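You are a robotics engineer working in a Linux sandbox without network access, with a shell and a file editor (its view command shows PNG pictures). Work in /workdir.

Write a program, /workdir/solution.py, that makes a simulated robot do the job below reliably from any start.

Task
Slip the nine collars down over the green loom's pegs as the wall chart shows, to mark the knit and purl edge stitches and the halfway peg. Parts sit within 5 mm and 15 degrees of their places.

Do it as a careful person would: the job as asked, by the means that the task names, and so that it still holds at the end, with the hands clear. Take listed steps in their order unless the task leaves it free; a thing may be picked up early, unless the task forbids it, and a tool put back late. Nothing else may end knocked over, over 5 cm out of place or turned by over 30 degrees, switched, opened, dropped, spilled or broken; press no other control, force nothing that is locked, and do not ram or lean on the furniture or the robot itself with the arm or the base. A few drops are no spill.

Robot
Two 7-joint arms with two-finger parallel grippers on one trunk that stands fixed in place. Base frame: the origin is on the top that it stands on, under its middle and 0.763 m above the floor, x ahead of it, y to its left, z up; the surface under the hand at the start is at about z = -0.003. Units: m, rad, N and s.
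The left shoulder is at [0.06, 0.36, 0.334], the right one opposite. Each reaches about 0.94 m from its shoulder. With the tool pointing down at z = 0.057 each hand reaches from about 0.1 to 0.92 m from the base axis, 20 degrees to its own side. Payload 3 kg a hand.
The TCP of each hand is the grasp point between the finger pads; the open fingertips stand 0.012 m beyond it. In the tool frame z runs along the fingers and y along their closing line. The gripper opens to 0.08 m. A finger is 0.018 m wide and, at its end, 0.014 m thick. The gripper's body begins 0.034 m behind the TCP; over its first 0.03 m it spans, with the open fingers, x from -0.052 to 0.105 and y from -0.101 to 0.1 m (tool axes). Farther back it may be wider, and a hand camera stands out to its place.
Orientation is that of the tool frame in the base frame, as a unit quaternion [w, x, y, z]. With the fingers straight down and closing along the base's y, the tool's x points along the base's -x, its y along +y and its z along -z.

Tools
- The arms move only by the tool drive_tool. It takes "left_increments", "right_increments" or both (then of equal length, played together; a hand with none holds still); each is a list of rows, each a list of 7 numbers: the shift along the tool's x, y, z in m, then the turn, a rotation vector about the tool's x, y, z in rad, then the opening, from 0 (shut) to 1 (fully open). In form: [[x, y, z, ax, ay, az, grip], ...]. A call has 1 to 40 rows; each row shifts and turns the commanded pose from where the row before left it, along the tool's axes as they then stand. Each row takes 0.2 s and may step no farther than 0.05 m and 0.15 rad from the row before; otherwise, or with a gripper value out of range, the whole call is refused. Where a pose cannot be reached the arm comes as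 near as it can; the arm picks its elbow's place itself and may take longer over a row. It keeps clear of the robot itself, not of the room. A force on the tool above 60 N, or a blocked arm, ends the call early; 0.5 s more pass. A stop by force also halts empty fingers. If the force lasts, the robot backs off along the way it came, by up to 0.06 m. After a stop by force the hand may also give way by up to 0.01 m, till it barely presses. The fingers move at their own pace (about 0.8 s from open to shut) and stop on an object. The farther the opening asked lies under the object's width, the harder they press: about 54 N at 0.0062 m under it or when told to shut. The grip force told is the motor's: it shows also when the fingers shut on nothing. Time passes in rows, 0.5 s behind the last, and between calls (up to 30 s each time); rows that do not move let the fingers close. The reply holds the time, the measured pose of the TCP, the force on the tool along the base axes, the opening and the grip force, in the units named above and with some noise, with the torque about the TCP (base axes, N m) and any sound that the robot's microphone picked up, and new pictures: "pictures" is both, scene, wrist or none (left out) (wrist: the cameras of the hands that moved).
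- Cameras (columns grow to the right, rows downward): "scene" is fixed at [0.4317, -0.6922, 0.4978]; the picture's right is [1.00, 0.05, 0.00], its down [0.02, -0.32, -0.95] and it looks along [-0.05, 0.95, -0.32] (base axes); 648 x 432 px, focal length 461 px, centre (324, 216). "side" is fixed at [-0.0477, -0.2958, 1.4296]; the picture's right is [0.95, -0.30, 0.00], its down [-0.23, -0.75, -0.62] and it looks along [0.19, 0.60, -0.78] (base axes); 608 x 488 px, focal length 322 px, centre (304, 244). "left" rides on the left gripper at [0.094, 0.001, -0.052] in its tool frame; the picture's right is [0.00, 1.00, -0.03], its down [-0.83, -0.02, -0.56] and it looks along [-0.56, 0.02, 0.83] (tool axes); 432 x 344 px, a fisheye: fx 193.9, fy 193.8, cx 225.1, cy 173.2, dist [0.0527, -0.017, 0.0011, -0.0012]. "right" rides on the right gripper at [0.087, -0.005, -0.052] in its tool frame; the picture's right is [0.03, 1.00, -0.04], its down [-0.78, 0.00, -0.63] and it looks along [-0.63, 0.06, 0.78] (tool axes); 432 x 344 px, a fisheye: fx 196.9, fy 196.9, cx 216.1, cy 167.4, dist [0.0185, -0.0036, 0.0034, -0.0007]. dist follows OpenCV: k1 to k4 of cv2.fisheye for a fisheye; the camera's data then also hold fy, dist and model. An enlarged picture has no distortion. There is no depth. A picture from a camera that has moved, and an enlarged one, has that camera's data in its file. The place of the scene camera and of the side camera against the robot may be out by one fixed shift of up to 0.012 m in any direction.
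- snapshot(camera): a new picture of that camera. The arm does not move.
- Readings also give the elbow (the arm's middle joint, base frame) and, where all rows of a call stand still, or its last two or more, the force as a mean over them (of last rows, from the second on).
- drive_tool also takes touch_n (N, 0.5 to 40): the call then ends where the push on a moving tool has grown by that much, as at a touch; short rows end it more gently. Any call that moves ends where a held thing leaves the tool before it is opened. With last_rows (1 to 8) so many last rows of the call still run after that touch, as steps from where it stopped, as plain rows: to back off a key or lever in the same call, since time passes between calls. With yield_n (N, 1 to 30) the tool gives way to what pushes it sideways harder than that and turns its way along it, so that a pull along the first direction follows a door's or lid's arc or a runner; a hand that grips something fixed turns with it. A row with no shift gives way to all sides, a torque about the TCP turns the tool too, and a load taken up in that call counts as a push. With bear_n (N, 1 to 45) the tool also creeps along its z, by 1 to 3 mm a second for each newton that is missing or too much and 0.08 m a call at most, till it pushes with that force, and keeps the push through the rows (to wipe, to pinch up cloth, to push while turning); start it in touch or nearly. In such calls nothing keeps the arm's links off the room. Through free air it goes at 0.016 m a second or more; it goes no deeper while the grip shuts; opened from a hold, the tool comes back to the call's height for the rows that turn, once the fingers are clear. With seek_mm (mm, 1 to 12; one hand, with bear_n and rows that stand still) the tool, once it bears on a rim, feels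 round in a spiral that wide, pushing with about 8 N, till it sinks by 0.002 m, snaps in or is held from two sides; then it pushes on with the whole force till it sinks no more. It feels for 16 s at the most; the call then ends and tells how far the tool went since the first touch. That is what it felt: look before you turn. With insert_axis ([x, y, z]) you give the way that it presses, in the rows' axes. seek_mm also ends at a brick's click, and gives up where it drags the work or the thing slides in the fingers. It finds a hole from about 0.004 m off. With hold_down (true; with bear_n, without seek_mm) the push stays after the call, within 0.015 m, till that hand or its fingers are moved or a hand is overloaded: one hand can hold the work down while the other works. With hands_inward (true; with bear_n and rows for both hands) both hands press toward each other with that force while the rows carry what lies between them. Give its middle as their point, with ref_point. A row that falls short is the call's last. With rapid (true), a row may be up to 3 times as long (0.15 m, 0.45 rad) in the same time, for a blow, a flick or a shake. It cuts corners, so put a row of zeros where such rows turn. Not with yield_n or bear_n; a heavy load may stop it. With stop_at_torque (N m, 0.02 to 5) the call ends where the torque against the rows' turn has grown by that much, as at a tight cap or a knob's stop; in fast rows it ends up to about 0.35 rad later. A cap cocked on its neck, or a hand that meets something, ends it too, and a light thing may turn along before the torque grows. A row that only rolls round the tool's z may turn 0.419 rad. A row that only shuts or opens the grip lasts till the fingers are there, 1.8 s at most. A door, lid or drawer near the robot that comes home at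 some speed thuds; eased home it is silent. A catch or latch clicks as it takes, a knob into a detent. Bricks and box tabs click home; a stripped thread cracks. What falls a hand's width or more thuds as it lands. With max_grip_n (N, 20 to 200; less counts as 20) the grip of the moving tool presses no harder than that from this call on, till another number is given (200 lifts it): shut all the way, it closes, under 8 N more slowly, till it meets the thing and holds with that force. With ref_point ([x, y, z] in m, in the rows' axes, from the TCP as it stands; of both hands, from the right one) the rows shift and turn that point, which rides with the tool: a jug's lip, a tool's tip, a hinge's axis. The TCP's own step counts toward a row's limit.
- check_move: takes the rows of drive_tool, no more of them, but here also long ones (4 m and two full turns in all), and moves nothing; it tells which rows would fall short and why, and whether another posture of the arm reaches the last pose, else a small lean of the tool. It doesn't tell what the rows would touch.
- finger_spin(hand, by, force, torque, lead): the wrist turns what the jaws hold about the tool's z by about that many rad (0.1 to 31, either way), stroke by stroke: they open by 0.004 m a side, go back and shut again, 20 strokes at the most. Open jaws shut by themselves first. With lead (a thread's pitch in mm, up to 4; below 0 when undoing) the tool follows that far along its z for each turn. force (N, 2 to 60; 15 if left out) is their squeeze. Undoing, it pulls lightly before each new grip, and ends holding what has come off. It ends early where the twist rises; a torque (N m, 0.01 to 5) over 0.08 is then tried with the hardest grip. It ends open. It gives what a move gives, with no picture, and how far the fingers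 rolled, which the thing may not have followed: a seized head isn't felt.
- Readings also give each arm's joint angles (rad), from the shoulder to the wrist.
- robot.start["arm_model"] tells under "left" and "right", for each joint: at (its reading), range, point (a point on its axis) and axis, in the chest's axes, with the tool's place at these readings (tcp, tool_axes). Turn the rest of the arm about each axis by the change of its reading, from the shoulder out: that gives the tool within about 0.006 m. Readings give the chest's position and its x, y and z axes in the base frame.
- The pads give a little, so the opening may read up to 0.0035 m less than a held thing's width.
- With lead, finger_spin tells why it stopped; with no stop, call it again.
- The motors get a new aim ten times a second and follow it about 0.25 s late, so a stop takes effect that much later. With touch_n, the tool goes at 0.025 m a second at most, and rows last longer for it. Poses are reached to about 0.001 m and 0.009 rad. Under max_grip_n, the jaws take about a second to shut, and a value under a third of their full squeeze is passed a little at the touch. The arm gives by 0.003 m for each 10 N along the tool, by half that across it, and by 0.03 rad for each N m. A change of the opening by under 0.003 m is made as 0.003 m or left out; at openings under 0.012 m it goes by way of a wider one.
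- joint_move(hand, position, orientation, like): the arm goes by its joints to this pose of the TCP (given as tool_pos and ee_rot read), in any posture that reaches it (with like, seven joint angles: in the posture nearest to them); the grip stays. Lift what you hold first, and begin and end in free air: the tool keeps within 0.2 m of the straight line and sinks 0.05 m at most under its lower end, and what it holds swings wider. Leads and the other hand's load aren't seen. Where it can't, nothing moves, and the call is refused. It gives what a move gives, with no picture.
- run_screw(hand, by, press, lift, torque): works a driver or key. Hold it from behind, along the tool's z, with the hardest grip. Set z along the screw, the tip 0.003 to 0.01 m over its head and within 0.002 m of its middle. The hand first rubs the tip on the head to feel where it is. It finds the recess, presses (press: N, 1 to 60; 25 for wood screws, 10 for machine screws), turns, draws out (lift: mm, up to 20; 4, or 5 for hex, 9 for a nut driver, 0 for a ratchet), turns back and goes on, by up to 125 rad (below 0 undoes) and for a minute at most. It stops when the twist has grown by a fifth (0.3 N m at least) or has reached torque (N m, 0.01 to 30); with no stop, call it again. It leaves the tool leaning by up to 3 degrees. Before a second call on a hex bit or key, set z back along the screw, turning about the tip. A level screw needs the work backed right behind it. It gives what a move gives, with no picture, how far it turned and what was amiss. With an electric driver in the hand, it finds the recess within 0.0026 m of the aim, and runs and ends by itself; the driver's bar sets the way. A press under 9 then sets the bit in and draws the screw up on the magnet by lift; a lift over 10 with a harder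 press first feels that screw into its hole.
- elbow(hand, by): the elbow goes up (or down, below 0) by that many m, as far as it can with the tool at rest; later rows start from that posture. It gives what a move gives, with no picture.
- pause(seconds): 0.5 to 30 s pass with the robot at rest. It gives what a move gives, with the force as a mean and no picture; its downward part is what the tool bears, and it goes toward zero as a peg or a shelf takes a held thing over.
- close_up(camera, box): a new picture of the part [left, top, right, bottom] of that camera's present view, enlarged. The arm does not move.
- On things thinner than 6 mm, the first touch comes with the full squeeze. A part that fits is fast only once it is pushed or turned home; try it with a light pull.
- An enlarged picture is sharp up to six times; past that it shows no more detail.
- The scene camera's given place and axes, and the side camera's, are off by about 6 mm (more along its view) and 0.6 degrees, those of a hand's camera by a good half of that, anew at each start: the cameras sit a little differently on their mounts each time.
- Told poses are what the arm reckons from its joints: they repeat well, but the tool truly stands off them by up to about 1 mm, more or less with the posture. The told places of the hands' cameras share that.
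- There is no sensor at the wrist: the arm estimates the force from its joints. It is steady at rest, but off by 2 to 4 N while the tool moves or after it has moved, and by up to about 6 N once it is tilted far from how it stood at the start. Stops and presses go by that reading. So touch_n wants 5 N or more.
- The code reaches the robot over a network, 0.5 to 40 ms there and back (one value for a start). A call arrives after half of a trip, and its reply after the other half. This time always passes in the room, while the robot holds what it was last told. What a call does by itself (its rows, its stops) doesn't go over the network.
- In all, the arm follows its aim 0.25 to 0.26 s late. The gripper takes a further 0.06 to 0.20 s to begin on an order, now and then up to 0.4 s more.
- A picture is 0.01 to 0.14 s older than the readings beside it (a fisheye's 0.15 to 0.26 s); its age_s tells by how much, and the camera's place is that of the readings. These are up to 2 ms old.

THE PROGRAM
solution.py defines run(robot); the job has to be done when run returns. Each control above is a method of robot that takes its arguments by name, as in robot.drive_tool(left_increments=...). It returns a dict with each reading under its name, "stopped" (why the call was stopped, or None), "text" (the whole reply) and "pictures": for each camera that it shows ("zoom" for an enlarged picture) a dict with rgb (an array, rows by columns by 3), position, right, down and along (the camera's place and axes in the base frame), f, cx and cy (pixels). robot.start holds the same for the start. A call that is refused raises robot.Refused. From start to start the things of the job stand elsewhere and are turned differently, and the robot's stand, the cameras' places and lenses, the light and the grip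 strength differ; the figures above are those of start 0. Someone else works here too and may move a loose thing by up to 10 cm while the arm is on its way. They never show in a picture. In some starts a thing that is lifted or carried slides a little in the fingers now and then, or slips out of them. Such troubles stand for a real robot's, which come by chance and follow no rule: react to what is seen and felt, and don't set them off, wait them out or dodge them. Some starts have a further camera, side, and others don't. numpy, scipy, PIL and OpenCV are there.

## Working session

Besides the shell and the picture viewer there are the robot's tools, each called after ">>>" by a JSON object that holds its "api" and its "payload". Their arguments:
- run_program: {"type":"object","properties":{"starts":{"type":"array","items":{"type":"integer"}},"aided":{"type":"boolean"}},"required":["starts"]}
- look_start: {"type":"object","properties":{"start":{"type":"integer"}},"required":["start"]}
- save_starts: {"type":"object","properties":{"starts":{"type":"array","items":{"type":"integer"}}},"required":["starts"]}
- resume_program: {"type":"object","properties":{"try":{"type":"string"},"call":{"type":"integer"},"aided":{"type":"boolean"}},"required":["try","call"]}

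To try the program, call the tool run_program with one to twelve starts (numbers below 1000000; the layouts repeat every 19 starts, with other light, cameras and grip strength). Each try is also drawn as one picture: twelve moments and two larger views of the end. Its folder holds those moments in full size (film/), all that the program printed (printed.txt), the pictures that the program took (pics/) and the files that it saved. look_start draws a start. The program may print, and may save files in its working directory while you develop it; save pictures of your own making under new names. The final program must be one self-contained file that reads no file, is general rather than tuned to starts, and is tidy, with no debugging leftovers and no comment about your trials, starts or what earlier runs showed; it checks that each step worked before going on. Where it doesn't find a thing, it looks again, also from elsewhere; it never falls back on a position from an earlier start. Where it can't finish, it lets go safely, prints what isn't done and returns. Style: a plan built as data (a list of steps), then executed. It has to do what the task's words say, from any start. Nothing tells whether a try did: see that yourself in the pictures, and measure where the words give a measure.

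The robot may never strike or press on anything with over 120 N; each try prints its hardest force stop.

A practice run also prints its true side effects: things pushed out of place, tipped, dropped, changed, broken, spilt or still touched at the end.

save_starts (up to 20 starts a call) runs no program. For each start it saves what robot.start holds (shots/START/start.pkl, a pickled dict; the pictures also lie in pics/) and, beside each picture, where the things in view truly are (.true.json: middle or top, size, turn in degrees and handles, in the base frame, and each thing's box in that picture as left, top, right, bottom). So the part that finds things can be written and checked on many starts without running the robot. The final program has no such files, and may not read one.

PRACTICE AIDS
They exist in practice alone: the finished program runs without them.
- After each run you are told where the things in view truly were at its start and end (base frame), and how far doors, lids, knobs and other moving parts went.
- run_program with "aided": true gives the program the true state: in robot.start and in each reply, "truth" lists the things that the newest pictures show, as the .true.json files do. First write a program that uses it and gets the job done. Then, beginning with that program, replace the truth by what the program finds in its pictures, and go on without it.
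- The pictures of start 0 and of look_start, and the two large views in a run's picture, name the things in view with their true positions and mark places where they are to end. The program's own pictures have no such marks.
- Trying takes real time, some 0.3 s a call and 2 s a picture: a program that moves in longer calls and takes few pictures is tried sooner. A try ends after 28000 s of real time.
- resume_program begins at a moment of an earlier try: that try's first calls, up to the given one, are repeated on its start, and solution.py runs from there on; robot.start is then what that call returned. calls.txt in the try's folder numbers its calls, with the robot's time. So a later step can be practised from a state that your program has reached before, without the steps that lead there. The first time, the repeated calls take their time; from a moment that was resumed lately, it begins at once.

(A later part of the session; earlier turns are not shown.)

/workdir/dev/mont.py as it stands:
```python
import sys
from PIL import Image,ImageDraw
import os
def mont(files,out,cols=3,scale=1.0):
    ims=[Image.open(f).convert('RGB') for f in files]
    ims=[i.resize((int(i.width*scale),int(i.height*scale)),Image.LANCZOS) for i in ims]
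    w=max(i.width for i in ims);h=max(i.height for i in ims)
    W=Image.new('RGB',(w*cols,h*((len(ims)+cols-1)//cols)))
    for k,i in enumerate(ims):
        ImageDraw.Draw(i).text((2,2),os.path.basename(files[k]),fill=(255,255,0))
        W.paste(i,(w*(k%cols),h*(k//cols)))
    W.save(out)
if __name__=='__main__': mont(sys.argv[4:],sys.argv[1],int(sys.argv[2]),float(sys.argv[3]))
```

>>> {"api": "resume_program", "payload": {"try": "020_start0", "call": 223}}

```text
start 0: the program ran to its end; ended at 251 s after 18 calls; force stops 0; side effects: collar is still touched; picture: runs/025_start0/film.png
truly, at the start (base frame, m): serpentine knitting loom middle [0.339, 0.183, 0.013], turned -81.0 degrees; knit peg collar middle [0.226, 0.078, 0.012], turned 89.0 degrees; purl peg collar middle [0.147, 0.13, 0.0], turned -6.0 degrees; knit peg collar middle [0.222, 0.029, 0.012], turned -7.0 degrees; purl peg collar middle [0.184, 0.086, 0.012], turned 100.0 degrees; knit peg collar middle [0.194, 0.048, 0.012], turned 84.0 degrees; purl peg collar middle [0.229, 0.002, 0.012], turned -58.0 degrees; knit peg collar middle [0.186, -0.049, 0.0], turned -114.0 degrees; purl peg collar middle [0.173, -0.02, 0.0], turned 167.0 degrees; halfway peg collar middle [0.203, -0.013, 0.012], turned 157.0 degrees; bead jar lid middle [0.702, -0.048, 0.086], turned -54.0 degrees; crochet hook middle [0.563, 0.048, -0.001], turned -92.0 degrees; bead jar middle [0.702, -0.048, 0.043], turned -54.0 degrees; crochet hook middle [0.617, 0.095, 0.001], turned -86.0 degrees; notions dish middle [0.706, 0.051, 0.013], turned -81.0 degrees; hook pot middle [0.688, 0.175, 0.041], turned -93.0 degrees
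truly, at the end (base frame, m): serpentine knitting loom middle [0.341, 0.183, 0.013], turned -80.0 degrees; knit peg collar middle [0.308, 0.078, 0.011], turned -148.0 degrees; purl peg collar middle [0.303, 0.095, 0.013], turned 39.0 degrees; knit peg collar middle [0.33, 0.095, 0.011], turned 17.0 degrees; purl peg collar middle [0.312, 0.062, 0.011], turned 150.0 degrees; purl peg collar middle [0.23, 0.002, 0.012], turned -58.0 degrees; knit peg collar middle [0.186, -0.049, 0.0], turned -114.0 degrees; purl peg collar middle [0.328, 0.113, 0.011], turned 96.0 degrees; halfway peg collar middle [0.204, -0.012, 0.012], turned 157.0 degrees; collar stand middle [0.211, 0.029, 0.007], turned -79.0 degrees; crochet hook middle [0.563, 0.048, -0.001], turned -92.0 degrees; crochet hook middle [0.617, 0.095, 0.001], turned -86.0 degrees; lamp remote middle [0.502, -0.137, 0.003], turned -83.0 degrees; lamp key middle [0.503, -0.142, 0.009], slid to -0.0 (shut 0.0, open 0.001); spot key middle [0.506, -0.164, 0.009], slid to -0.0 (shut 0.0, open 0.001); pencil middle [0.636, 0.236, 0.001], turned 12.0 degrees
truly, parts that move: lamp key slides from 0 (shut) to 1 (open) mm: -0 at the start, -0 to -0 on the way, -0 at the end; spot key slides from 0 (shut) to 1 (open) mm: -0 at the start, -0 to -0 on the way, -0 at the end
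None 15.4/0.0 [-0.3, -0.2, 0.2] [0.3261, 0.1105, 0.0259]
None 12.4/0.4 [-0.3, -0.1, 0.0] [0.3261, 0.1104, 0.0258]
None 15.1/0.1 [-0.7, -0.1, 0.1] [0.3261, 0.1104, 0.0258]
None 15.1/0.1 [-0.9, 0.3, 3.1] [0.326, 0.1113, 0.0212]
None 15.1/0.0 [-1.4, 0.3, 4.3] [0.3264, 0.1114, 0.0207]
None 15.4/0.0 [-0.4, -0.8, 1.4] [0.3269, 0.1113, 0.0263]
```

```bash
cd /workdir && rm v/a.png; python3 dev/mont.py v/a.png 3 0.7 $(ls runs/025_start0/pics/*zoom.png | tail -6)
```

```text
(no output)
```

View /workdir/v/a.png

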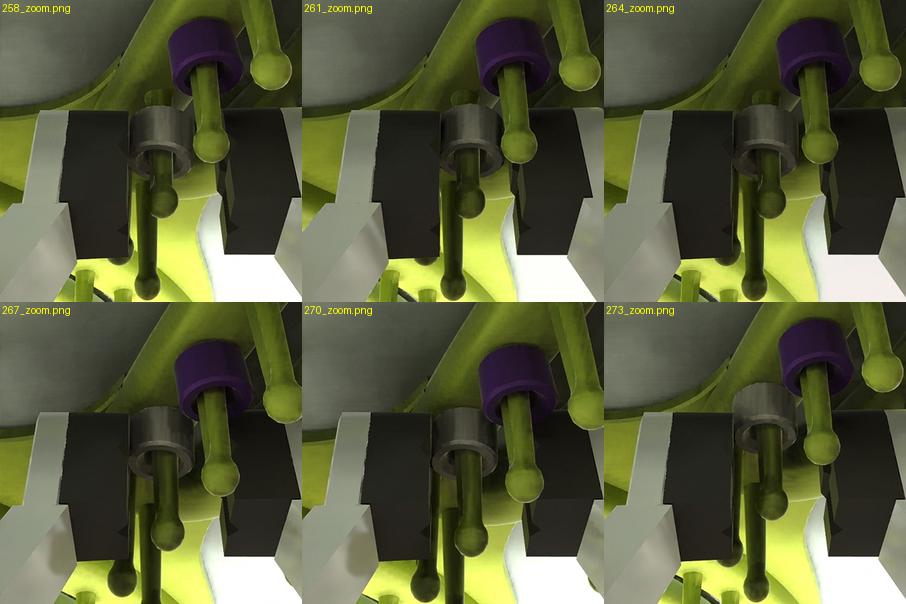

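```bash
cd /workdir && wc -l src/* && cat src/p1_base.py src/p2_arm.py
```

```text
  251 src/p1_base.py
  222 src/p2_arm.py
  187 src/p3_loom.py
  161 src/p4_collars.py
   55 src/p5_grasp.py
  426 src/p6_job.py
   11 src/rail.txt
 1313 total
"""Slip nine collars over the pegs of the serpentine loom, as the wall chart shows."""
from contextlib import suppress
from dataclasses import dataclass, replace
from functools import cached_property
from itertools import islice, product

import cv2
import numpy as np
from scipy import ndimage, optimize
from scipy.spatial import KDTree
from scipy.spatial.transform import Rotation

MM = 0.001
UP = np.array([0.0, 0.0, 1.0])
GRAIN = 0.02 ** 2  # edge energy that counts as picture noise

# The wall chart: which peg gets which mark, counted from the arrow, and the marks' colours.
CHART = {1: "knit", 2: "purl", 3: "knit", 4: "purl",
         134: "knit", 135: "purl", 136: "knit", 137: "purl", 69: "halfway"}
COLOURS = {"knit": "purple", "purl": "white", "halfway": "orange"}

# Shapes at nominal size; the scale of the set is measured on the loom.
# RAIL holds peg places 0 to 68 about the loom's middle; places 69 to 137 lie opposite them.
# Place 0 bears the arrow instead of a peg.
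RAIL = MM * np.array([
    (49.8, -51.8), (67.4, -53.6), (84.8, -54.2), (102.9, -53.3), (120.7, -51.2), (138.0, -48.1),
    (155.1, -43.4), (170.7, -37.4), (186.0, -31.0), (201.1, -22.9), (215.4, -13.8), (228.9, -3.5),
    (241.0, 8.5), (251.3, 22.2), (259.2, 37.0), (264.3, 53.7), (264.4, 70.6), (259.8, 86.6),
    (251.6, 101.4), (239.6, 113.4), (225.2, 122.2), (208.4, 128.6), (191.9, 132.7), (175.1, 134.0),
    (159.3, 133.9), (142.3, 132.2), (125.0, 129.3), (108.9, 125.4), (92.4, 119.8), (76.5, 112.8),
    (61.4, 104.1), (47.9, 93.3), (34.7, 81.3), (22.7, 68.1), (12.0, 54.5), (3.6, 39.5),
    (-5.6, 22.8), (-12.6, 6.4), (-19.0, -10.6), (-27.1, -26.4), (-36.6, -41.4), (-47.5, -55.2),
    (-59.9, -68.0), (-73.4, -79.3), (-88.3, -88.6), (-104.5, -96.0), (-120.0, -101.1),
    (-137.3, -105.0), (-154.4, -107.7), (-171.2, -108.9), (-188.3, -107.6), (-204.4, -103.3),
    (-219.6, -96.0), (-231.5, -83.4), (-236.4, -68.3), (-233.8, -51.0), (-226.0, -36.2),
    (-215.2, -23.1), (-202.5, -12.0), (-188.2, -2.5), (-173.3, 5.6), (-156.9, 12.6), (-141.9, 18.3),
    (-124.5, 22.7), (-106.6, 25.5), (-88.9, 26.2), (-71.7, 26.2), (-53.8, 26.0), (-41.9, 37.1)])
PLACES = np.concatenate([RAIL, -RAIL])
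HALF, COUNT = len(RAIL), len(PLACES)
HEAD_R, HEAD_Z, RAIL_Z = 2.5 * MM, 33.1 * MM, 11.5 * MM
COLLAR_R, MOUTH_R, COLLAR_H = 6 * MM, 3.8 * MM, 8 * MM
STAND_SIZE, STAND_Z, PIN_Z, PIN_R = np.array([164.3, 66.1]) * MM, 12.2 * MM, 22.7 * MM, 2.2 * MM
PINS = 16 * MM * np.array([(along, 1 if along % 2 else -1) for along in range(-4, 5)])

# The fingers, in the tool frame.
FULL_GAP, TIP_Z, FINGER_HALF_WIDTH, FINGER_THICK = 80 * MM, 12.2 * MM, 9 * MM, 14.4 * MM
HAND_BALLS = MM * np.array([*((0, y, -50, 30) for y in range(-100, 101, 50)),  # x, y, z, radius
                            (110, 0, -50, 30), (0, 0, -280, 70)])
HAND_CORNERS = MM * np.array([(-9, 0, 12.2), (-54, 0, -39), (-18, 0, -37)])  # tip, box, body
PAD_EDGES = MM * np.array([
    [(8.75, 9.36, -4.5), (8.75, 9.36, 8.0)], [(7.0, 7.75, -5.9), (-7.0, 7.75, -5.9)],
    [(7.5, 2.0, 10.82), (7.5, 8.5, 10.95)], [(-8.75, 1.5, -5.2), (-8.75, 7.0, -5.36)]])

# The collars are soft: they are gripped by position, so that their holes stay open.
SQUEEZES = MM * np.array([1.55, 1.9, 1.7, 2.3])
PLAY, TIP_LIFT = 4 * MM, 1.5 * MM
RIGHTING_TILT = 0.84  # turns a collar that lay on its side far enough to fall on its face


class Failed(Exception):
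    """A step did not work."""


class OutOfReach(Failed):
    """The arm in use cannot get to a place."""


# ---------------------------------------------------------------- geometry and pictures

def norm(v):
    return np.linalg.norm(v, axis=-1)


def unit(v):
    return v / (norm(v)[..., None] + 1e-12)


def heading(angle):
    return np.array([np.cos(angle), np.sin(angle), 0.0])


def at_height(point, z):
    return np.array([point[0], point[1], z])


def turn(vector):
    return Rotation.from_rotvec(vector).as_matrix()


def tool_axes(yaw, tilt=0.0):
    """Fingers down, the camera facing along yaw; tilt raises the camera's side."""
    return turn([0, 0, yaw]) @ turn([0, tilt, 0]) @ np.diag([-1.0, 1.0, -1.0])


def lattice(reach, step):
    """All offsets within +-reach along x, y and z."""
    axes = [step * np.arange(-round(r / step), round(r / step) + 1) for r in reach]
    return np.stack(np.meshgrid(*axes, indexing="ij"), -1)


class View:
    """A picture with its camera's place and axes, and the tool pose it was taken from."""

    def __init__(self, picture, place, axes, tcp=None, tool=None):
        self.picture, self.rgb = picture, np.asarray(picture["rgb"], np.uint8)
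        self.place, self.axes, self.tcp, self.tool = place, axes, tcp, tool

    def project(self, points):
        lens, v = self.picture, (points - self.place) @ self.axes.T
        if "dist" in lens:
            radius = norm(v[..., :2]) + 1e-12
            angle = np.arctan2(radius, v[..., 2])
            gain = angle * np.polyval([*lens["dist"][::-1], 1], angle ** 2) / radius
        else:
            gain = 1 / np.maximum(v[..., 2], 1e-4)
        focal = [lens["f"], lens.get("fy", lens["f"])]
        return v[..., :2] * gain[..., None] * focal + [lens["cx"] - 0.5, lens["cy"] - 0.5]

    def shows(self, points, margin=2):
        pixels = self.project(points)
        return ((pixels > margin) & (pixels < np.array(self.rgb.shape[1::-1]) - 1 - margin)).all(-1)

    @staticmethod
    def read(image, pixels):
        """The image's channels at these pixels."""
        where = np.moveaxis(pixels[..., ::-1], -1, 0)
        return np.stack([ndimage.map_coordinates(image[..., c], where, order=1, mode="nearest")
                         for c in range(image.shape[2])], -1)

    @cached_property
    def tone(self):
        return np.log(cv2.GaussianBlur(self.rgb.astype(np.float32), (0, 0), 1.0) + 15)

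    def tones(self, points):
        return self.read(self.tone, self.project(points))

    @cached_property
    def edges(self):
        """Per pixel: the colour edge's doubled direction (two channels) and its energy."""
        gx = cv2.Sobel(self.tone, -1, 1, 0, scale=1 / 8)
        gy = cv2.Sobel(self.tone, -1, 0, 1, scale=1 / 8)
        xx, yy, xy = (gx * gx).sum(-1), (gy * gy).sum(-1), (gx * gy).sum(-1)
        return np.dstack([xx - yy, 2 * xy, xx + yy])

    @cached_property
    def directions(self):
        """The doubled directions, of length near 1 where an edge stands out of the local noise."""
        energy = self.edges[..., 2]
        noise = ndimage.minimum_filter(cv2.blur(energy, (9, 9)), 41)
        return self.edges[..., :2] / (energy + np.clip(3 * noise, GRAIN / 16, GRAIN))[..., None]

    def trace(self, outline):
        """Pixels of an outline (points, tangents), its normals there, and these doubled."""
        points, tangents = outline
        pixels = self.project(points)
        tx, ty = unit(self.project(points + 1e-5 * tangents) - pixels).T
        return pixels, np.stack([-ty, tx], -1), np.stack([ty * ty - tx * tx, -2 * tx * ty], -1)

    def match(self, outline, shifts, slack=0):
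        """How well the outline lies on edges (up to 1) when moved by each of these shifts."""
        pixels, _, doubled = self.trace(outline)
        pixels = np.rint(np.clip(pixels, -300, 800)).astype(int)
        kernel = np.zeros((*np.ptp(pixels, axis=0)[::-1] + 1, 2), np.float32)
        np.add.at(kernel, tuple((pixels - pixels.min(0)).T[::-1]), doubled / len(pixels))
        middle = outline[0].mean(0)
        moves = self.project(middle + shifts) - self.project(middle)
        moves = np.rint(np.clip(moves, -200, 200)).astype(int)
        low, high = moves.reshape(-1, 2).min(0) - slack, moves.reshape(-1, 2).max(0) + slack
        window = cv2.warpAffine(self.directions, np.c_[np.eye(2), -pixels.min(0) - low],
                                (np.ptp(pixels, axis=0) + 1 + high - low).tolist())
        total = cv2.matchTemplate(window, kernel, cv2.TM_CCORR)
        total = 0.9 * ndimage.maximum_filter(total, 2 * slack + 1) + 0.1 * total
        return total[moves[..., 1] - low[1], moves[..., 0] - low[0]]


def agreement(views, outline):
    """The mean match of outline(view) where it is."""
    return float(np.mean([view.match(outline(view), np.zeros((1, 3))) for view in views]))


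def best_shift(views, outline, reach, step):
    """The shift that lays outline(view) on the edges of all views, and its match."""
    shifts = lattice(reach, step).reshape(-1, 3)
    match = np.mean([view.match(outline(view), shifts, 1) for view in views], 0)
    return shifts[match.argmax()], float(match.max())


def drift(view, outline, reach):
    """The shift across the line of sight that lays an outline on the edges, and its match."""
    shifts = lattice([*reach, 0], 0.1 * MM).reshape(-1, 3) @ view.axes
    match = view.match(outline, shifts)
    return shifts[match.argmax()], float(match.max())


def fit_outline(views, outline, guess, spread, searches=(5, 3, 2)):
    """Adjust the parameters of outline(view, x), known to +-spread, to the nearest edges."""
    guess, spread = np.asarray(guess, float), np.asarray(spread, float)
    change = np.zeros(len(guess))
    for search in searches:
        x, rows, misses, weights = guess + change * spread, [], [], []
        steps = np.linspace(-search, search, 31)
        for view in views:
            shape = outline(view, x)
            pixels, normals, doubled = view.trace(shape)
            edges = view.read(view.edges, pixels[:, None] + steps[:, None] * normals[:, None])
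            energy = np.maximum((edges[..., :2] * doubled[:, None]).sum(-1), 1e-9)
            peak = steps[(np.sqrt(energy) * np.exp(-0.5 * (steps / search) ** 2)).argmax(1)]
            energy *= abs(steps - peak[:, None]) <= 1.5
            strength = energy.max(1)
            crest = np.maximum(energy - 0.6 * strength[:, None], 0)
            misses.append(crest @ steps / crest.sum(1))
            weights.append(view.shows(shape[0]) * strength / (strength + GRAIN))
            rows.append(np.stack([
                ((view.project(outline(view, x + 1e-3 * dx)[0]) - pixels) * normals).sum(-1) / 1e-3
                for dx in np.diag(spread)], -1))
        rows, misses, weights = map(np.concatenate, (rows, misses, weights))
        step = np.zeros(len(guess))
        for width in search * np.array([1, 0.5, 0.3, 0.3]):
            weighted = rows.T * weights / (1 + ((misses - rows @ step) / width) ** 2)
            step = np.linalg.solve(weighted @ rows + np.eye(len(guess)), weighted @ misses - change)
        change += step
    return guess + change * spread


def pad_outline(side, gap):
    """The edges of one black finger pad, in the tool frame."""
    start, span = PAD_EDGES[:, 0], PAD_EDGES[:, 1] - PAD_EDGES[:, 0]
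    points = start + np.linspace(0, 1, 12)[:, None, None] * span + [0, gap / 2, 0]
    return points.reshape(-1, 3) * [1, side, 1], np.tile(unit(span), (12, 1)) * [1, side, 1]


def arc(centre, radius, first, second, angles):
    cos, sin = np.cos(angles)[:, None], np.sin(angles)[:, None]
    return centre + radius * (cos * first + sin * second), cos * second - sin * first


def joined(parts):
    return tuple(map(np.concatenate, zip(*parts)))


def peg_outline(view, head, scale, stem=True):
    """The silhouette of a peg's ball head and, if wanted, of its tapered stem."""
    sight = unit(head - view.place)
    across = unit(np.cross(sight, UP))
    parts = [arc(head, HEAD_R * scale, across, np.cross(across, sight),
                 np.linspace(-0.6, np.pi + 0.6, 18 if stem else 40))]
    if stem:
        depth = np.linspace(5, 17, 6)[:, None] * MM
        parts += [(head + scale * (side * (1.55 * MM + 0.025 * depth) * across - depth * UP),
                   np.tile(UP, (6, 1))) for side in (-1, 1)]
    return joined(parts)

# ---------------------------------------------------------------- arms

class Arm:
    """One arm with its gripper and hand camera."""

    def __init__(self, robot, name):
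        self.robot, self.name, self.reading = robot, name, robot.start
        self.side, self.key = 1 if name == "left" else -1, name + "_increments"
        self.shoulder = np.add(robot.start["arm_model"][name]["point"][0],
                               robot.start["chest position"])
        self.aim, self.aim_axes = self.tcp, self.axes  # the commanded pose, as far as it is known
        self.aim_doubt, self.aim_samples = MM, 1
        self.yaw = float(np.arctan2(-self.axes[1, 0], -self.axes[0, 0]))
        self.tilt, self.opening, self.resting = 0.0, FULL_GAP, True
        self.lens = robot.start["pictures"][name]
        self.told_place = (self.lens["position"] - self.tcp) @ self.axes
        self.told_axes = self.camera_axes(self.lens) @ self.axes
        self.eye_place, self.eye_axes, self.calibrated = self.told_place, self.told_axes, False

    @staticmethod
    def camera_axes(picture):
        return Rotation.from_matrix([picture[k] for k in ("right", "down", "along")]).as_matrix()

    @property
    def tcp(self):
        return np.array(self.reading[self.name + "_tool_pos"])

    @property
    def axes(self):
        return Rotation.from_quat(np.roll(self.reading[self.name + "_ee_rot"], -1)).as_matrix()

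    @property
    def gap(self):
        return self.reading[self.name + "_finger_gap"]

    def bearing(self, point):
        return float(np.arctan2(point[1] - self.shoulder[1], point[0] - self.shoulder[0]))

    def yaws(self, point, count):
        """The yaws that the wrist can take over this point."""
        return self.bearing(point) - 0.8 * self.side + np.linspace(-2.3, 2.3, count)

    def strain(self, point):
        """How far the point lies outside the ring in which the arm works at ease."""
        return max(abs(norm((point - self.shoulder)[:2]) - 0.54) - 0.2, 0.0)

    def allows(self, tcp, yaw, tilt=0.0):
        """Whether the hand can be there, clear of the mast and both arms' bases."""
        balls = tcp + HAND_BALLS[:, :3] @ tool_axes(yaw, tilt).T
        columns = np.array([np.zeros(2), self.shoulder[:2], self.shoulder[:2] * [1, -1]])
        room = norm(np.maximum(balls[:, None, :2] - columns, [0, -np.inf])) - [0.06, 0.095, 0.095]
        return self.strain(tcp) < 0.045 and (room > HAND_BALLS[:, 3:]).all()

    def can_take(self, poses):
        """Whether the arm can travel to the first of these poses and on through the others."""
        rows, _ = self.rows(self.route(*poses[0]) + poses[1:], pace=0.2, turn_pace=0.6)
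        return "would fall short" not in self.robot.check_move(**{self.key: rows})["text"]

    def vantage(self, point, beyond, swing, tilt, sides):
        """Poses with the TCP about so far beyond the point and so far to either side of it."""
        wanted = self.bearing(point) + swing
        options = sorted(product(lattice([0.1, 0.1, 0], 0.025).reshape(-1, 3), self.yaws(point, 24)),
                         key=lambda option: norm(option[0]) + 0.01 * abs(option[1] - wanted))
        options = ([(point + shift + beyond * heading(yaw) + side * heading(yaw + np.pi / 2), yaw, tilt)
                    for side in sides] for shift, yaw in options)
        allowed = (poses for poses in options if all(self.allows(*pose) for pose in poses))
        for poses in islice(allowed, 0, 60, 3):
            poses.sort(key=lambda pose: norm(pose[0] - self.aim))
            if self.can_take(poses):
                return poses
        raise OutOfReach("a place to look at is out of reach")

    def route(self, tcp, yaw, tilt):
        """Waypoints to a pose that turn the hand only well in front of the robot."""
        ends = [(self.aim, self.yaw, self.tilt), (np.array(tcp), yaw, tilt)]
        if abs(yaw - self.yaw) < 0.3 and norm(tcp - self.aim) < 0.1:
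            return ends[1:]
        return [(np.maximum(place, [0.26, -1, -1]), *angles)
                for place, *angles in ends if place[0] < 0.26] + ends[1:]

    def rows(self, waypoints, pace, turn_pace=0.11):
        """Rows of drive_tool through waypoints (tcp, yaw, tilt) from the commanded pose."""
        rows, place, axes = [], self.aim, self.aim_axes
        start = np.array([*self.aim, self.yaw, self.tilt])
        for tcp, yaw, tilt in waypoints:
            end = np.array([*tcp, yaw, tilt])
            count = int(max(norm((end - start)[:3]) / pace, norm((end - start)[3:]) / turn_pace)) + 1
            for pose in np.linspace(start, end, count + 1)[1:]:
                spin = Rotation.from_matrix(axes.T @ tool_axes(*pose[3:])).as_rotvec()
                spin *= min(1.0, 1.3 * turn_pace / (norm(spin) + 1e-12))
                rows.append(np.r_[(pose[:3] - place) @ axes, spin, self.opening / FULL_GAP].tolist())
                place, axes = pose[:3], axes @ turn(spin)
            start = end
        return rows, axes

    def follow(self, waypoints, pace=0.03, **options):
        """Drive through the waypoints; returns why the arm stopped short, or None."""
        rows, axes = self.rows(waypoints, pace)
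        begun = self.yaw
        for first in range(0, len(rows), 40):
            self.reading = self.robot.drive_tool(**{self.key: rows[first:first + 40]}, **options)
            if self.reading["stopped"]:
                break
        self.aim_doubt = np.hypot(self.aim_doubt, 0.005 * norm(waypoints[-1][0] - self.aim))
        self.aim, self.yaw, self.tilt = waypoints[-1]
        self.aim_axes, self.resting = axes, False
        askew = Rotation.from_matrix(axes.T @ self.axes).magnitude()
        if self.reading["stopped"] or norm(self.tcp - self.aim) > 5 * MM or askew > 0.05:
            stopped = self.reading["stopped"] or "the arm fell short"
            self.take_aim_from_reading((begun + self.yaw) / 2)
            return stopped
        return None

    def take_aim_from_reading(self, rough_yaw):
        self.aim, self.aim_axes, self.aim_doubt, self.aim_samples = self.tcp, self.axes, 5 * MM, 0
        yaw = np.arctan2(-self.axes[0, 1], self.axes[1, 1])
        self.yaw = rough_yaw + (yaw - rough_yaw + np.pi) % (2 * np.pi) - np.pi
        self.tilt = float(np.arcsin(self.axes[2, 0]))

    def go(self, waypoints, pace=0.03):
        stopped = self.follow(waypoints, pace)
        if stopped:
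            raise Failed(stopped)

    def rise(self, z):
        if self.aim[2] < z - 2 * MM:
            self.go([(at_height(self.aim, z), self.yaw, self.tilt)], 0.012)

    def travel(self, tcp, yaw, tilt=0.0):
        self.go(self.route(tcp, yaw, tilt))

    def lower(self, tcp):
        """Feel down to a place from right above it; returns how far above it the tool stopped."""
        self.rest()
        self.follow([(at_height(tcp, self.aim[2]), self.yaw, self.tilt), (tcp, self.yaw, self.tilt)],
                    touch_n=8)
        self.rest()
        return self.tcp[2] - tcp[2]

    def rest(self):
        """Let the arm settle, and learn from the reading where it is commanded to be."""
        if not self.resting:
            self.reading, self.resting = self.robot.pause(seconds=0.6), True
            trust = 1 / (1 + (0.5 * MM / self.aim_doubt) ** 2)
            self.aim = self.aim + trust * (self.tcp - self.aim)
            self.aim_doubt *= np.sqrt(1 - trust)
            self.aim_samples = min(self.aim_samples + 1, 6)
            askew = Rotation.from_matrix(self.aim_axes.T @ self.axes).as_rotvec()
            self.aim_axes = self.aim_axes @ turn(askew / self.aim_samples)

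    def grip(self, opening):
        """Move the fingers and wait till they are there; shutting, till they press steadily."""
        shutting, self.opening, gaps = opening < self.opening, opening, []
        self.reading = self.robot.drive_tool(**{self.key: [[0.0] * 6 + [opening / FULL_GAP]] * 3})
        if self.reading["stopped"]:
            self.take_aim_from_reading(self.yaw)
        for _ in range(10):
            pressing = self.reading[self.name + "_gripper_force"] > 0.45
            there = abs(self.gap - opening) < 1.5 * MM and (pressing or not shutting)
            gaps = gaps[-2:] + [self.gap] if there else []
            if len(gaps) >= (3 if shutting else 1) and np.ptp(gaps) < 0.25 * MM:
                return True
            self.reading = self.robot.pause(seconds=0.7)
        return False

    def view_of(self, picture):
        tool = self.camera_axes(picture).T @ self.told_axes
        tcp = picture["position"] - tool @ self.told_place
        return View(picture, tcp + tool @ self.eye_place, self.eye_axes @ tool.T, tcp, tool)

    def snapshot(self):
        self.rest()
        return self.view_of(self.robot.snapshot(camera=self.name)["pictures"][self.name])

    def look(self, point, radius):
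        """An enlarged view of what lies within radius of the point."""
        self.rest()
        camera = View(self.lens, self.tcp + self.axes @ self.eye_place, self.eye_axes @ self.axes.T)
        half = int(np.clip(self.lens["f"] * np.arctan2(radius, norm(point - camera.place)), 24, 150))
        middle = np.clip(camera.project(point), half, np.array(camera.rgb.shape[1::-1]) - half)
        box = [int(v) for v in (*(middle - half), *(middle + half))]
        return self.view_of(self.robot.close_up(camera=self.name, box=box)["pictures"]["zoom"])

    def look_from(self, poses, point, radius):
        for pose in poses:
            self.travel(*pose)
            yield self.look(point, radius)

    def look_down(self, point, swing):
        """A view of about a hand's length around the point, from right above it."""
        poses = self.vantage(point + 0.125 * UP, 0.074, swing, tilt=0.3, sides=[0])
        return next(self.look_from(poses, point, 0.105))

    def look_twice(self, point, radius, swing):
        """Two close views of the point from places side by side."""
        poses = self.vantage(point + 0.065 * UP, 0.04, swing, tilt=0.0, sides=[-0.028, 0.028])
        return list(self.look_from(poses, point, radius))

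    def calibrate(self):
        """Correct the camera's mounting by where it sees the open finger pads."""
        pads = [pad_outline(side, FULL_GAP - 0.1 * MM) for side in (1, -1)]
        pictures = [self.look(self.tcp + self.axes @ pad[0].mean(0), 21 * MM).picture for pad in pads]
        place, axes, match = fit_mounting(pictures, pads, self.told_place, self.told_axes)
        if match < 0.6:
            raise Failed(f"the {self.name} camera does not make out its fingers")
        self.eye_place, self.eye_axes, self.calibrated = place, axes, True


def fit_mounting(pictures, pads, place, axes):
    """The camera's place and axes in the tool frame that explain pictures of the two pads."""
    views = {View(picture, place, axes): pad for picture, pad in zip(pictures, pads)}

    def outline(view, x):
        points, tangents = views[view]
        return points @ turn(x[3:]).T + x[:3], tangents

    shift, _ = best_shift(views, views.get, [15 * MM, 9 * MM, 15 * MM], 0.3 * MM)
    x = fit_outline(views, outline, [*shift, 0, 0, 0], [2 * MM] * 3 + [0.003] * 3)
    match = min(agreement([view], lambda v: outline(v, x)) for view in views)
    return (place - x[:3]) @ turn(x[3:]), axes @ turn(x[3:]), match
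```

```bash
cd /workdir && cat src/p6_job.py
```

```text
# ---------------------------------------------------------------- the job

OVERVIEWS = np.array([(0.39, 0.1, 0.28), (0.36, 0.0, 0.33), (0.43, 0.17, 0.33)])
PARKING = np.array([0.36, 0.63, 0.45])
SWINGS = (0.0, 0.6, -0.6, 1.1, -1.1)
TRIES, ROUNDS, PATIENCE = 4, 3, 40


def end_of(peg):
    return HALF if abs(peg - HALF) < HALF / 2 else 0


def pegs_at(end):
    return [peg for peg in CHART if end_of(peg) == end]


class Job:
    """What is known of the table, and the actions on it."""

    def __init__(self, robot):
        self.arms = [Arm(robot, name) for name in ("left", "right")]
        self.arm, self.setback_kinds = None, (Failed, robot.Refused)
        self.loom = self.stand = self.ground = None
        self.surveyed = False
        self.fresh_end = None  # the loom's end (place 0 or HALF) that this arm measured last
        self.marks = {}        # peg of the chart -> colour of the collar seen down on it
        self.loose = []        # collars seen elsewhere
        self.stations = []     # places not yet searched for collars
        self.suspects = []     # places where a collar may just have been left
        self.misses = []       # place and yaw of grasps that did not work
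        self.held = None       # the collar between the fingers, in the tool frame
        self.setbacks = 0

    @property
    def swing(self):
        """After each setback, things are looked at from another side."""
        return SWINGS[self.setbacks % len(SWINGS)]

    @property
    def overview(self):
        return OVERVIEWS[self.setbacks % len(OVERVIEWS)], 0.0, 0.5

    @property
    def travel_z(self):
        """The TCP's height at which a held collar clears the pegs."""
        return self.loom.centre[2] + 26 * MM if self.loom else 0.06

    def is_marked(self, peg):
        return self.marks.get(peg) == COLOURS[CHART[peg]]

    def seated(self, pegs):
        return [Collar(self.loom.seat(peg), UP, self.loom.scale, self.marks[peg]) for peg in pegs]

    def is_placed(self, collar):
        return any(map(collar.overlaps, self.seated(filter(self.is_marked, CHART))))

    def obstacles(self, collar):
        """All that may be in the fingers' way, but for this collar."""
        heads, scale = self.loom.heads, self.loom.scale
        rail = np.r_[heads, (heads + np.roll(heads, 1, 0)) / 2] + (RAIL_Z - HEAD_Z) * scale * UP
        parts = [posts(heads[1:] + HEAD_R * UP, HEAD_R * scale), posts(rail, 8 * MM * scale)]
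        if self.stand:
            parts += [posts(self.stand.pins, PIN_R * scale), posts(self.stand.top, 0.0)]
        parts += [posts([other.centre + 12 * MM * UP], (1 if other.upright else 1.2) * COLLAR_R * scale)
                  for other in [*self.loose, *self.seated(self.marks)] if other is not collar]
        return np.concatenate(parts)

    # ------------------------------------------------------------ choosing an arm

    def park(self, arm):
        if arm is self.arm:
            arm.travel(*self.overview)
        arm.travel(PARKING * [1, arm.side, 1], 0.8 * arm.side)

    def arm_for(self, point, *later):
        """The arm that best reaches the point and, if it can, the later ones too."""
        return min(self.arms, key=lambda arm: (
            arm.strain(point) > 0.04,
            sum(map(arm.strain, [point, *later])) + 0.02 * (arm is not self.arm)))

    def use(self, arm):
        """Work with this arm from now on, with the other out of the way."""
        if arm is not self.arm:
            self.park(next(other for other in self.arms if other is not arm))
            self.arm, self.fresh_end = arm, None
            arm.travel(*self.overview)
        if not arm.calibrated:
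            arm.travel(*self.overview)
            arm.calibrate()

    # ------------------------------------------------------------ looking

    def survey(self):
        """Find the loom, the stand and the collars on and around the stand."""
        self.use(self.arm or min(self.arms, key=lambda arm: norm(arm.tcp - OVERVIEWS[0])))
        self.arm.opening = FULL_GAP
        self.arm.travel(*self.overview)
        view = self.arm.snapshot()
        rough = find_loom(view, self.loom.table_z if self.loom else 0.0)
        if not rough:
            raise Failed("the loom is not in sight")
        self.use(self.arm_for(rough.heads[HALF], rough.heads[0]))
        self.measure_loom(rough)
        self.ground, self.stand = Ground(view, self.loom.table_z), find_stand(view, self.loom)
        base = self.stand or self.loom
        middle = at_height(base.centre, self.loom.table_z + 10 * MM)
        grid = lattice([0.3, 0.3, 0], 0.15).reshape(-1, 3) + [0.075, 0, 0]
        self.stations = [place for place in middle + grid[norm(grid).argsort()] @ turn([0, 0, -base.yaw])
                         if 0 < place[0] < 0.56 and abs(place[1]) < 0.45]
        views = [self.look_down(place) for place in self.stations[:2]]
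        self.stand, self.loose = self.stand and self.stand.refined(views), []
        if not self.stand and self.setbacks < len(OVERVIEWS):
            raise Failed("the stand is not in sight")
        for view, place in zip(views, self.stations):
            self.note_collars(view, place)
        for place in self.suspects:
            if min(norm((place - station)[:2]) for station in self.stations[:2]) > 0.06:
                self.search(at_height(place, middle[2]))
        self.suspects, self.surveyed = [], True

    def view_end(self, loom, end, reach, swing):
        """Views of one end of the loom, and the peg heads measured in them."""
        places = [(end + i) % COUNT for i in range(-6, 6)]
        views = self.arm.look_twice(loom.heads[places].mean(0) - 12 * MM * UP, 0.06, swing)
        heads = measure_pegs(views, loom, places, reach)
        if len(heads) < 8:
            raise Failed("the loom's pegs are not where they were expected")
        return views, heads

    def measure_loom(self, rough):
        """Measure both ends of the loom and tell them apart by the missing peg at the arrow."""
        heads, pegged = {}, {}
        for end in (HALF, 0):
            views, seen = self.view_end(rough, end, [8 * MM, 8 * MM, 16 * MM], self.swing)
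            _, pegged[end] = peg_near(views, rough.fitted(seen, rescale=False).heads[end], rough.scale)
            heads |= seen
        if abs(pegged[0] - pegged[HALF]) < 0.17 or min(pegged.values()) > 0.45:
            raise Failed("it is unclear which end of the loom bears the arrow")
        self.loom, self.fresh_end = rough.fitted(heads, rescale=True), None
        if pegged[0] > pegged[HALF]:
            self.loom.yaw += np.pi

    def inspect(self, end, expected=()):
        """Measure one end of the loom and note its collars; the expected pegs must show marked."""
        unseen = set(expected)
        for swing in SWINGS[:3]:
            views, heads = self.view_end(self.loom, end, [6 * MM, 6 * MM, 3 * MM], self.swing + swing)
            if 0 in heads:
                raise Failed("the loom is not where it was")
            self.loom, self.fresh_end = self.loom.fitted(heads, rescale=False), end
            for peg in pegs_at(end):
                colour = colour_on(views, self.loom.seat(peg), self.loom.scale)
                if colour:
                    self.marks[peg] = colour
                if colour and self.is_marked(peg):
                    unseen.discard(peg)
            if not unseen:
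                return
        for peg in filter(self.is_marked, unseen):
            del self.marks[peg]
        raise Failed(f"the right collar does not show on pegs {sorted(unseen)}")

    def look_down(self, place):
        if self.arm.strain(place) > 0.1:
            self.use(self.arm_for(place))
        return self.arm.look_down(place, self.swing)

    def search(self, place):
        with suppress(OutOfReach):
            self.note_collars(self.look_down(place), place)

    def note_collars(self, view, place):
        """Add the collars that a view from above shows around a place to the loose ones."""
        loom = self.loom
        for seen in find_collars(view, place, loom.scale):
            collar = seen.resting_at(view, loom.table_z + STAND_Z * loom.scale)
            on_stand = self.stand and self.stand.covers(collar.centre)
            if not on_stand and not loom.around(collar.centre, 12 * MM):
                collar = seen.resting_at(view, loom.table_z)
            twins = [other for other in self.loose if other.overlaps(collar)]
            if not self.is_placed(collar) and all(twin.match < collar.match for twin in twins):
                self.add_loose(collar)

    def add_loose(self, collar):
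        self.loose = [collar, *(other for other in self.loose if not other.overlaps(collar))]

    def look_closely(self, guess):
        """Replace a loose collar by what two close views show of it; returns that, or None."""
        views = self.arm.look_twice(guess.centre, 0.036, self.swing)
        collar = measure_collar(views, guess.centre, [7 * MM, 7 * MM, 13 * MM], guess.scale)
        self.loose.remove(guess)
        self.stand = self.stand and self.stand.tracked(views, guess.centre)
        flat = collar and collar.centre[2] - collar.half_height < self.loom.table_z - 4 * MM
        if not collar or flat or self.is_placed(collar):
            return None
        self.add_loose(collar)
        return collar

    def choose(self, colour, peg):
        """Find and measure a loose collar of this colour, with the arm for it in use."""
        head = self.loom.heads[peg]

        def rank(collar):
            arm = self.arm_for(collar.centre, head)
            grasp = self.grasp_for(arm, collar)
            merit = grasp.merit if grasp else -1.0
            in_the_way = bool(self.loom.around(collar.centre, 15 * MM))
            return merit > -MM, collar.match > 0.45, in_the_way, arm is self.arm, collar.upright, merit

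        passed = []
        while True:
            choices = [c for c in self.loose if c.colour == colour and c not in passed]
            if choices:
                guess = max(choices, key=rank)
                self.use(self.arm_for(guess.centre, head))
                collar = self.look_closely(guess)
                if collar and collar.colour == colour and self.grasp_for(self.arm, collar):
                    return collar
                passed.append(collar)
            elif self.stations:
                self.search(self.stations.pop(0))
            else:
                raise Failed(f"no loose {colour} collar is in sight and in reach")

    def hold_in(self, view):
        """Where the held collar's lower mouth is in the tool frame; fails unless it is upright."""
        shift, lean, match = measure_hold(view, self.held, self.arm.gap)
        if match < 0.42:
            raise Failed("the collar does not show between the fingers")
        if norm(shift) > 2.2 * MM or abs(lean) > 0.25:
            raise Failed("the collar has moved between the fingers")
        slide = shift @ view.tool * [0.6, 1, 2]  # it slides down more readily than sideways
        return self.held.centre + slide + [0, 0, COLLAR_H * self.held.scale / 2]

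    # ------------------------------------------------------------ handling

    def grasp_for(self, arm, collar):
        offsets = MM * np.array([0, -2.5, 2.5, -4.5, 4.5] if collar.upright else [-2.5, 0, -4.5, 4.5])
        avoided = [yaw for place, yaw in self.misses if norm((place - collar.centre)[:2]) < 6 * MM]
        return plan_grasp(arm, collar, self.obstacles(collar), offsets, arm.bearing(collar.centre), avoided)

    def pick(self, collar):
        """Grip a collar lightly and lift it clear."""
        arm, grasp = self.arm, self.grasp_for(self.arm, collar)
        if not grasp:
            raise Failed("the collar is out of reach")
        self.misses.append((collar.centre, grasp.yaw))
        arm.opening = grasp.width + PLAY
        arm.travel(at_height(grasp.tcp, self.travel_z), grasp.yaw)
        if arm.lower(grasp.tcp) > 3 * MM:
            raise Failed("the fingers met something beside the collar")
        for squeeze in SQUEEZES:
            if arm.grip(grasp.width - squeeze):
                break
            arm.grip(grasp.width + PLAY)
        else:
            raise Failed("the fingers do not feel the collar")
        self.held = replace(collar, centre=(collar.centre - arm.tcp) @ arm.axes * [1, 0, 1],
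                            axis=collar.axis @ arm.axes)
        self.loose = [other for other in self.loose if other is not collar]
        arm.rise(self.travel_z)
        if collar.upright:
            self.hold_in(arm.look(arm.tcp + arm.axes @ self.held.centre, 0.03))
        self.misses.pop()

    def release(self):
        if not self.arm.grip(self.arm.opening + SQUEEZES[0] + PLAY):
            self.arm.grip(self.arm.opening + PLAY)
        self.held = None
        self.arm.rise(self.travel_z)

    def slip_on(self, peg):
        """Carry the held collar to a peg, slip it well down over the head and let go."""
        arm, loom = self.arm, self.loom
        head = loom.heads[peg]
        grasp = plan_grasp(arm, Collar(head - 10 * MM * UP, UP, loom.scale),
                           posts(loom.heads[1:], HEAD_R * loom.scale), self.held.centre[:1], arm.yaw)
        if not grasp:
            raise Failed(f"peg {peg} is out of reach")
        arm.travel(at_height(grasp.tcp, self.travel_z), grasp.yaw)
        view = arm.look(head + 4 * MM * UP, 0.036)
        mouth = self.hold_in(view)
        in_view = [i for i in loom.around(head, 0.036)
                   if i and (loom.heads[i] - head) @ heading(grasp.yaw) < 5 * MM]
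        shift, match = drift(view, joined([peg_outline(view, loom.heads[i], loom.scale)
                                           for i in in_view]), [3 * MM, 3 * MM])
        if match < 0.3 or norm(shift) > 2.5 * MM:
            raise Failed("the loom is not where it was")
        head += shift + drift(view, peg_outline(view, head + shift, loom.scale), [0.6 * MM] * 2)[0]
        if arm.lower(head - 14 * MM * UP - view.tool @ mouth) > 11 * MM:
            raise Failed(f"the collar does not go over peg {peg}")
        self.release()

    def free_spots(self, tilt, taker):
        """Spots of bare table in reach of the taker, each with a yaw of the hand, the best first."""
        arm, ground = self.arm, self.ground
        spots = at_height(arm.aim, self.loom.table_z) + lattice([0.36, 0.42, 0], 0.015).reshape(-1, 3)
        spots = np.array([spot for spot in spots if 0.1 < spot[0] < self.loom.centre[0] + 0.05
                          and max(arm.strain(spot), taker.strain(spot)) < 0.03])
        things = KDTree(self.obstacles(None)[:, :2])

        def room(points, enough):
            bare = np.minimum(ground.read(ground.room, points), enough)
            return np.minimum(bare, things.query(points[:, :2])[0] - 6 * MM)

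        options, bearings = [], np.array([arm.bearing(spot) for spot in spots])
        for swing in np.linspace(-1.4, 1.4, 9):
            yaws = bearings + swing
            merit = room(spots, 0.04) - 0.05 * norm(spots - arm.aim) - MM * abs(yaws - arm.yaw)
            if tilt:
                merit += room(spots + 0.078 * np.array([heading(yaw) for yaw in yaws]), 0.03)
            options += zip(merit, spots, yaws)
        for _, spot, yaw in sorted(options, key=lambda option: -option[0]):
            if arm.allows(spot, yaw) and arm.allows(spot, yaw, tilt):
                yield spot, yaw

    def set_down(self, tilt, taker):
        """Put the held collar on a free spot of the table, with the hand so tilted."""
        for spot, yaw in islice(self.free_spots(tilt, taker), 0, 150, 3):
            axes = tool_axes(yaw, tilt)
            collar = replace(self.held, centre=axes @ self.held.centre, axis=axes @ self.held.axis)
            tip, box, body = HAND_CORNERS @ axes[2]
            z = spot[2] + MM - min(collar.centre[2] - collar.half_height, tip, box)
            if self.loom.around(spot + 0.06 * heading(yaw), 0.12):
                z = max(z, self.loom.centre[2] + 6 * MM - body)
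            tcp = at_height(spot - collar.centre, z)
            above = at_height(tcp, self.travel_z), yaw, tilt
            if self.arm.can_take([above, (tcp, yaw, tilt)]):
                self.arm.travel(*above)
                self.arm.lower(tcp)
                self.release()
                return
        raise Failed("there is no free spot on the table")

    def lay_ready(self, taker):
        """Put the held collar down, on its face if it can be turned, and find it there again."""
        lying = abs(self.held.axis @ tool_axes(0, RIGHTING_TILT)[2]) > abs(self.held.axis[2]) + 0.2
        self.set_down(RIGHTING_TILT if lying else 0.0, taker)
        self.search(at_height(self.arm.tcp, self.loom.table_z + 5 * MM))

    # ------------------------------------------------------------ the steps of the plan

    def mark(self, peg, colour):
        """Get a collar of this colour down on the peg."""
        for _ in range(5):
            if self.is_marked(peg):
                return
            if peg in self.marks:
                self.pick(*self.seated([peg]))
                del self.marks[peg]
                self.lay_ready(self.arm)
            collar, head = self.choose(colour, peg), self.loom.heads[peg]
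            if not collar.upright or self.arm.strain(head) > 0.04:
                self.pick(collar)
                self.lay_ready(self.arm_for(head) if collar.upright else self.arm)
                continue
            if self.fresh_end != end_of(peg):
                self.inspect(end_of(peg))
            if peg not in self.marks:
                self.pick(collar)
                self.slip_on(peg)
                self.inspect(end_of(peg), [peg])
        if not self.is_marked(peg):
            raise Failed(f"no {colour} collar came to stand upright within reach")

    def get_clear(self):
        """Lift the hand, and put down what it may still hold."""
        if self.arm:
            self.arm.rise(self.travel_z)
            self.suspects = self.suspects[-2:] + [self.arm.tcp]
        if self.held:
            self.set_down(0.0, self.arm)
            self.suspects.append(self.arm.tcp)

    def attempt(self, step):
        """Carry out a step, after a setback with a fresh look at everything; True if it worked."""
        for _ in range(TRIES):
            try:
                if not self.surveyed:
                    self.get_clear()
                    self.survey()
                step.action(self, *step.arguments)
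                return True
            except self.setback_kinds as reason:
                print(f"Setback ({step.text}): {reason}")
                self.setbacks, self.surveyed = self.setbacks + 1, False
        return False

    def withdraw(self):
        """End with empty hands, well above the table."""
        for _ in range(TRIES):
            try:
                self.get_clear()
                if self.arm:
                    self.arm.travel(OVERVIEWS[0], 0.0, 0.5)
                return
            except self.setback_kinds as reason:
                print(f"Setback (withdrawing): {reason}")


@dataclass
class Step:
    text: str
    action: callable
    arguments: tuple


PLAN = [
    *(Step(f"{kind} collar on peg {peg}", Job.mark, (peg, COLOURS[kind]))
      for peg, kind in CHART.items()),
    Step("check of the halfway peg", Job.inspect, (HALF, pegs_at(HALF))),
    Step("check of the edge pegs", Job.inspect, (0, pegs_at(0))),
]


def run(robot):
    job = Job(robot)
    for _ in range(ROUNDS):
        undone = [step for step in PLAN if job.setbacks > PATIENCE or not job.attempt(step)]
        if not undone and all(map(job.is_marked, CHART)):
            break
    job.withdraw()
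    missing = [f"{kind} collar on peg {peg}" for peg, kind in CHART.items() if not job.is_marked(peg)]
    print("Not done: " + "; ".join(missing) if missing else "All nine collars are down on their pegs.")
```

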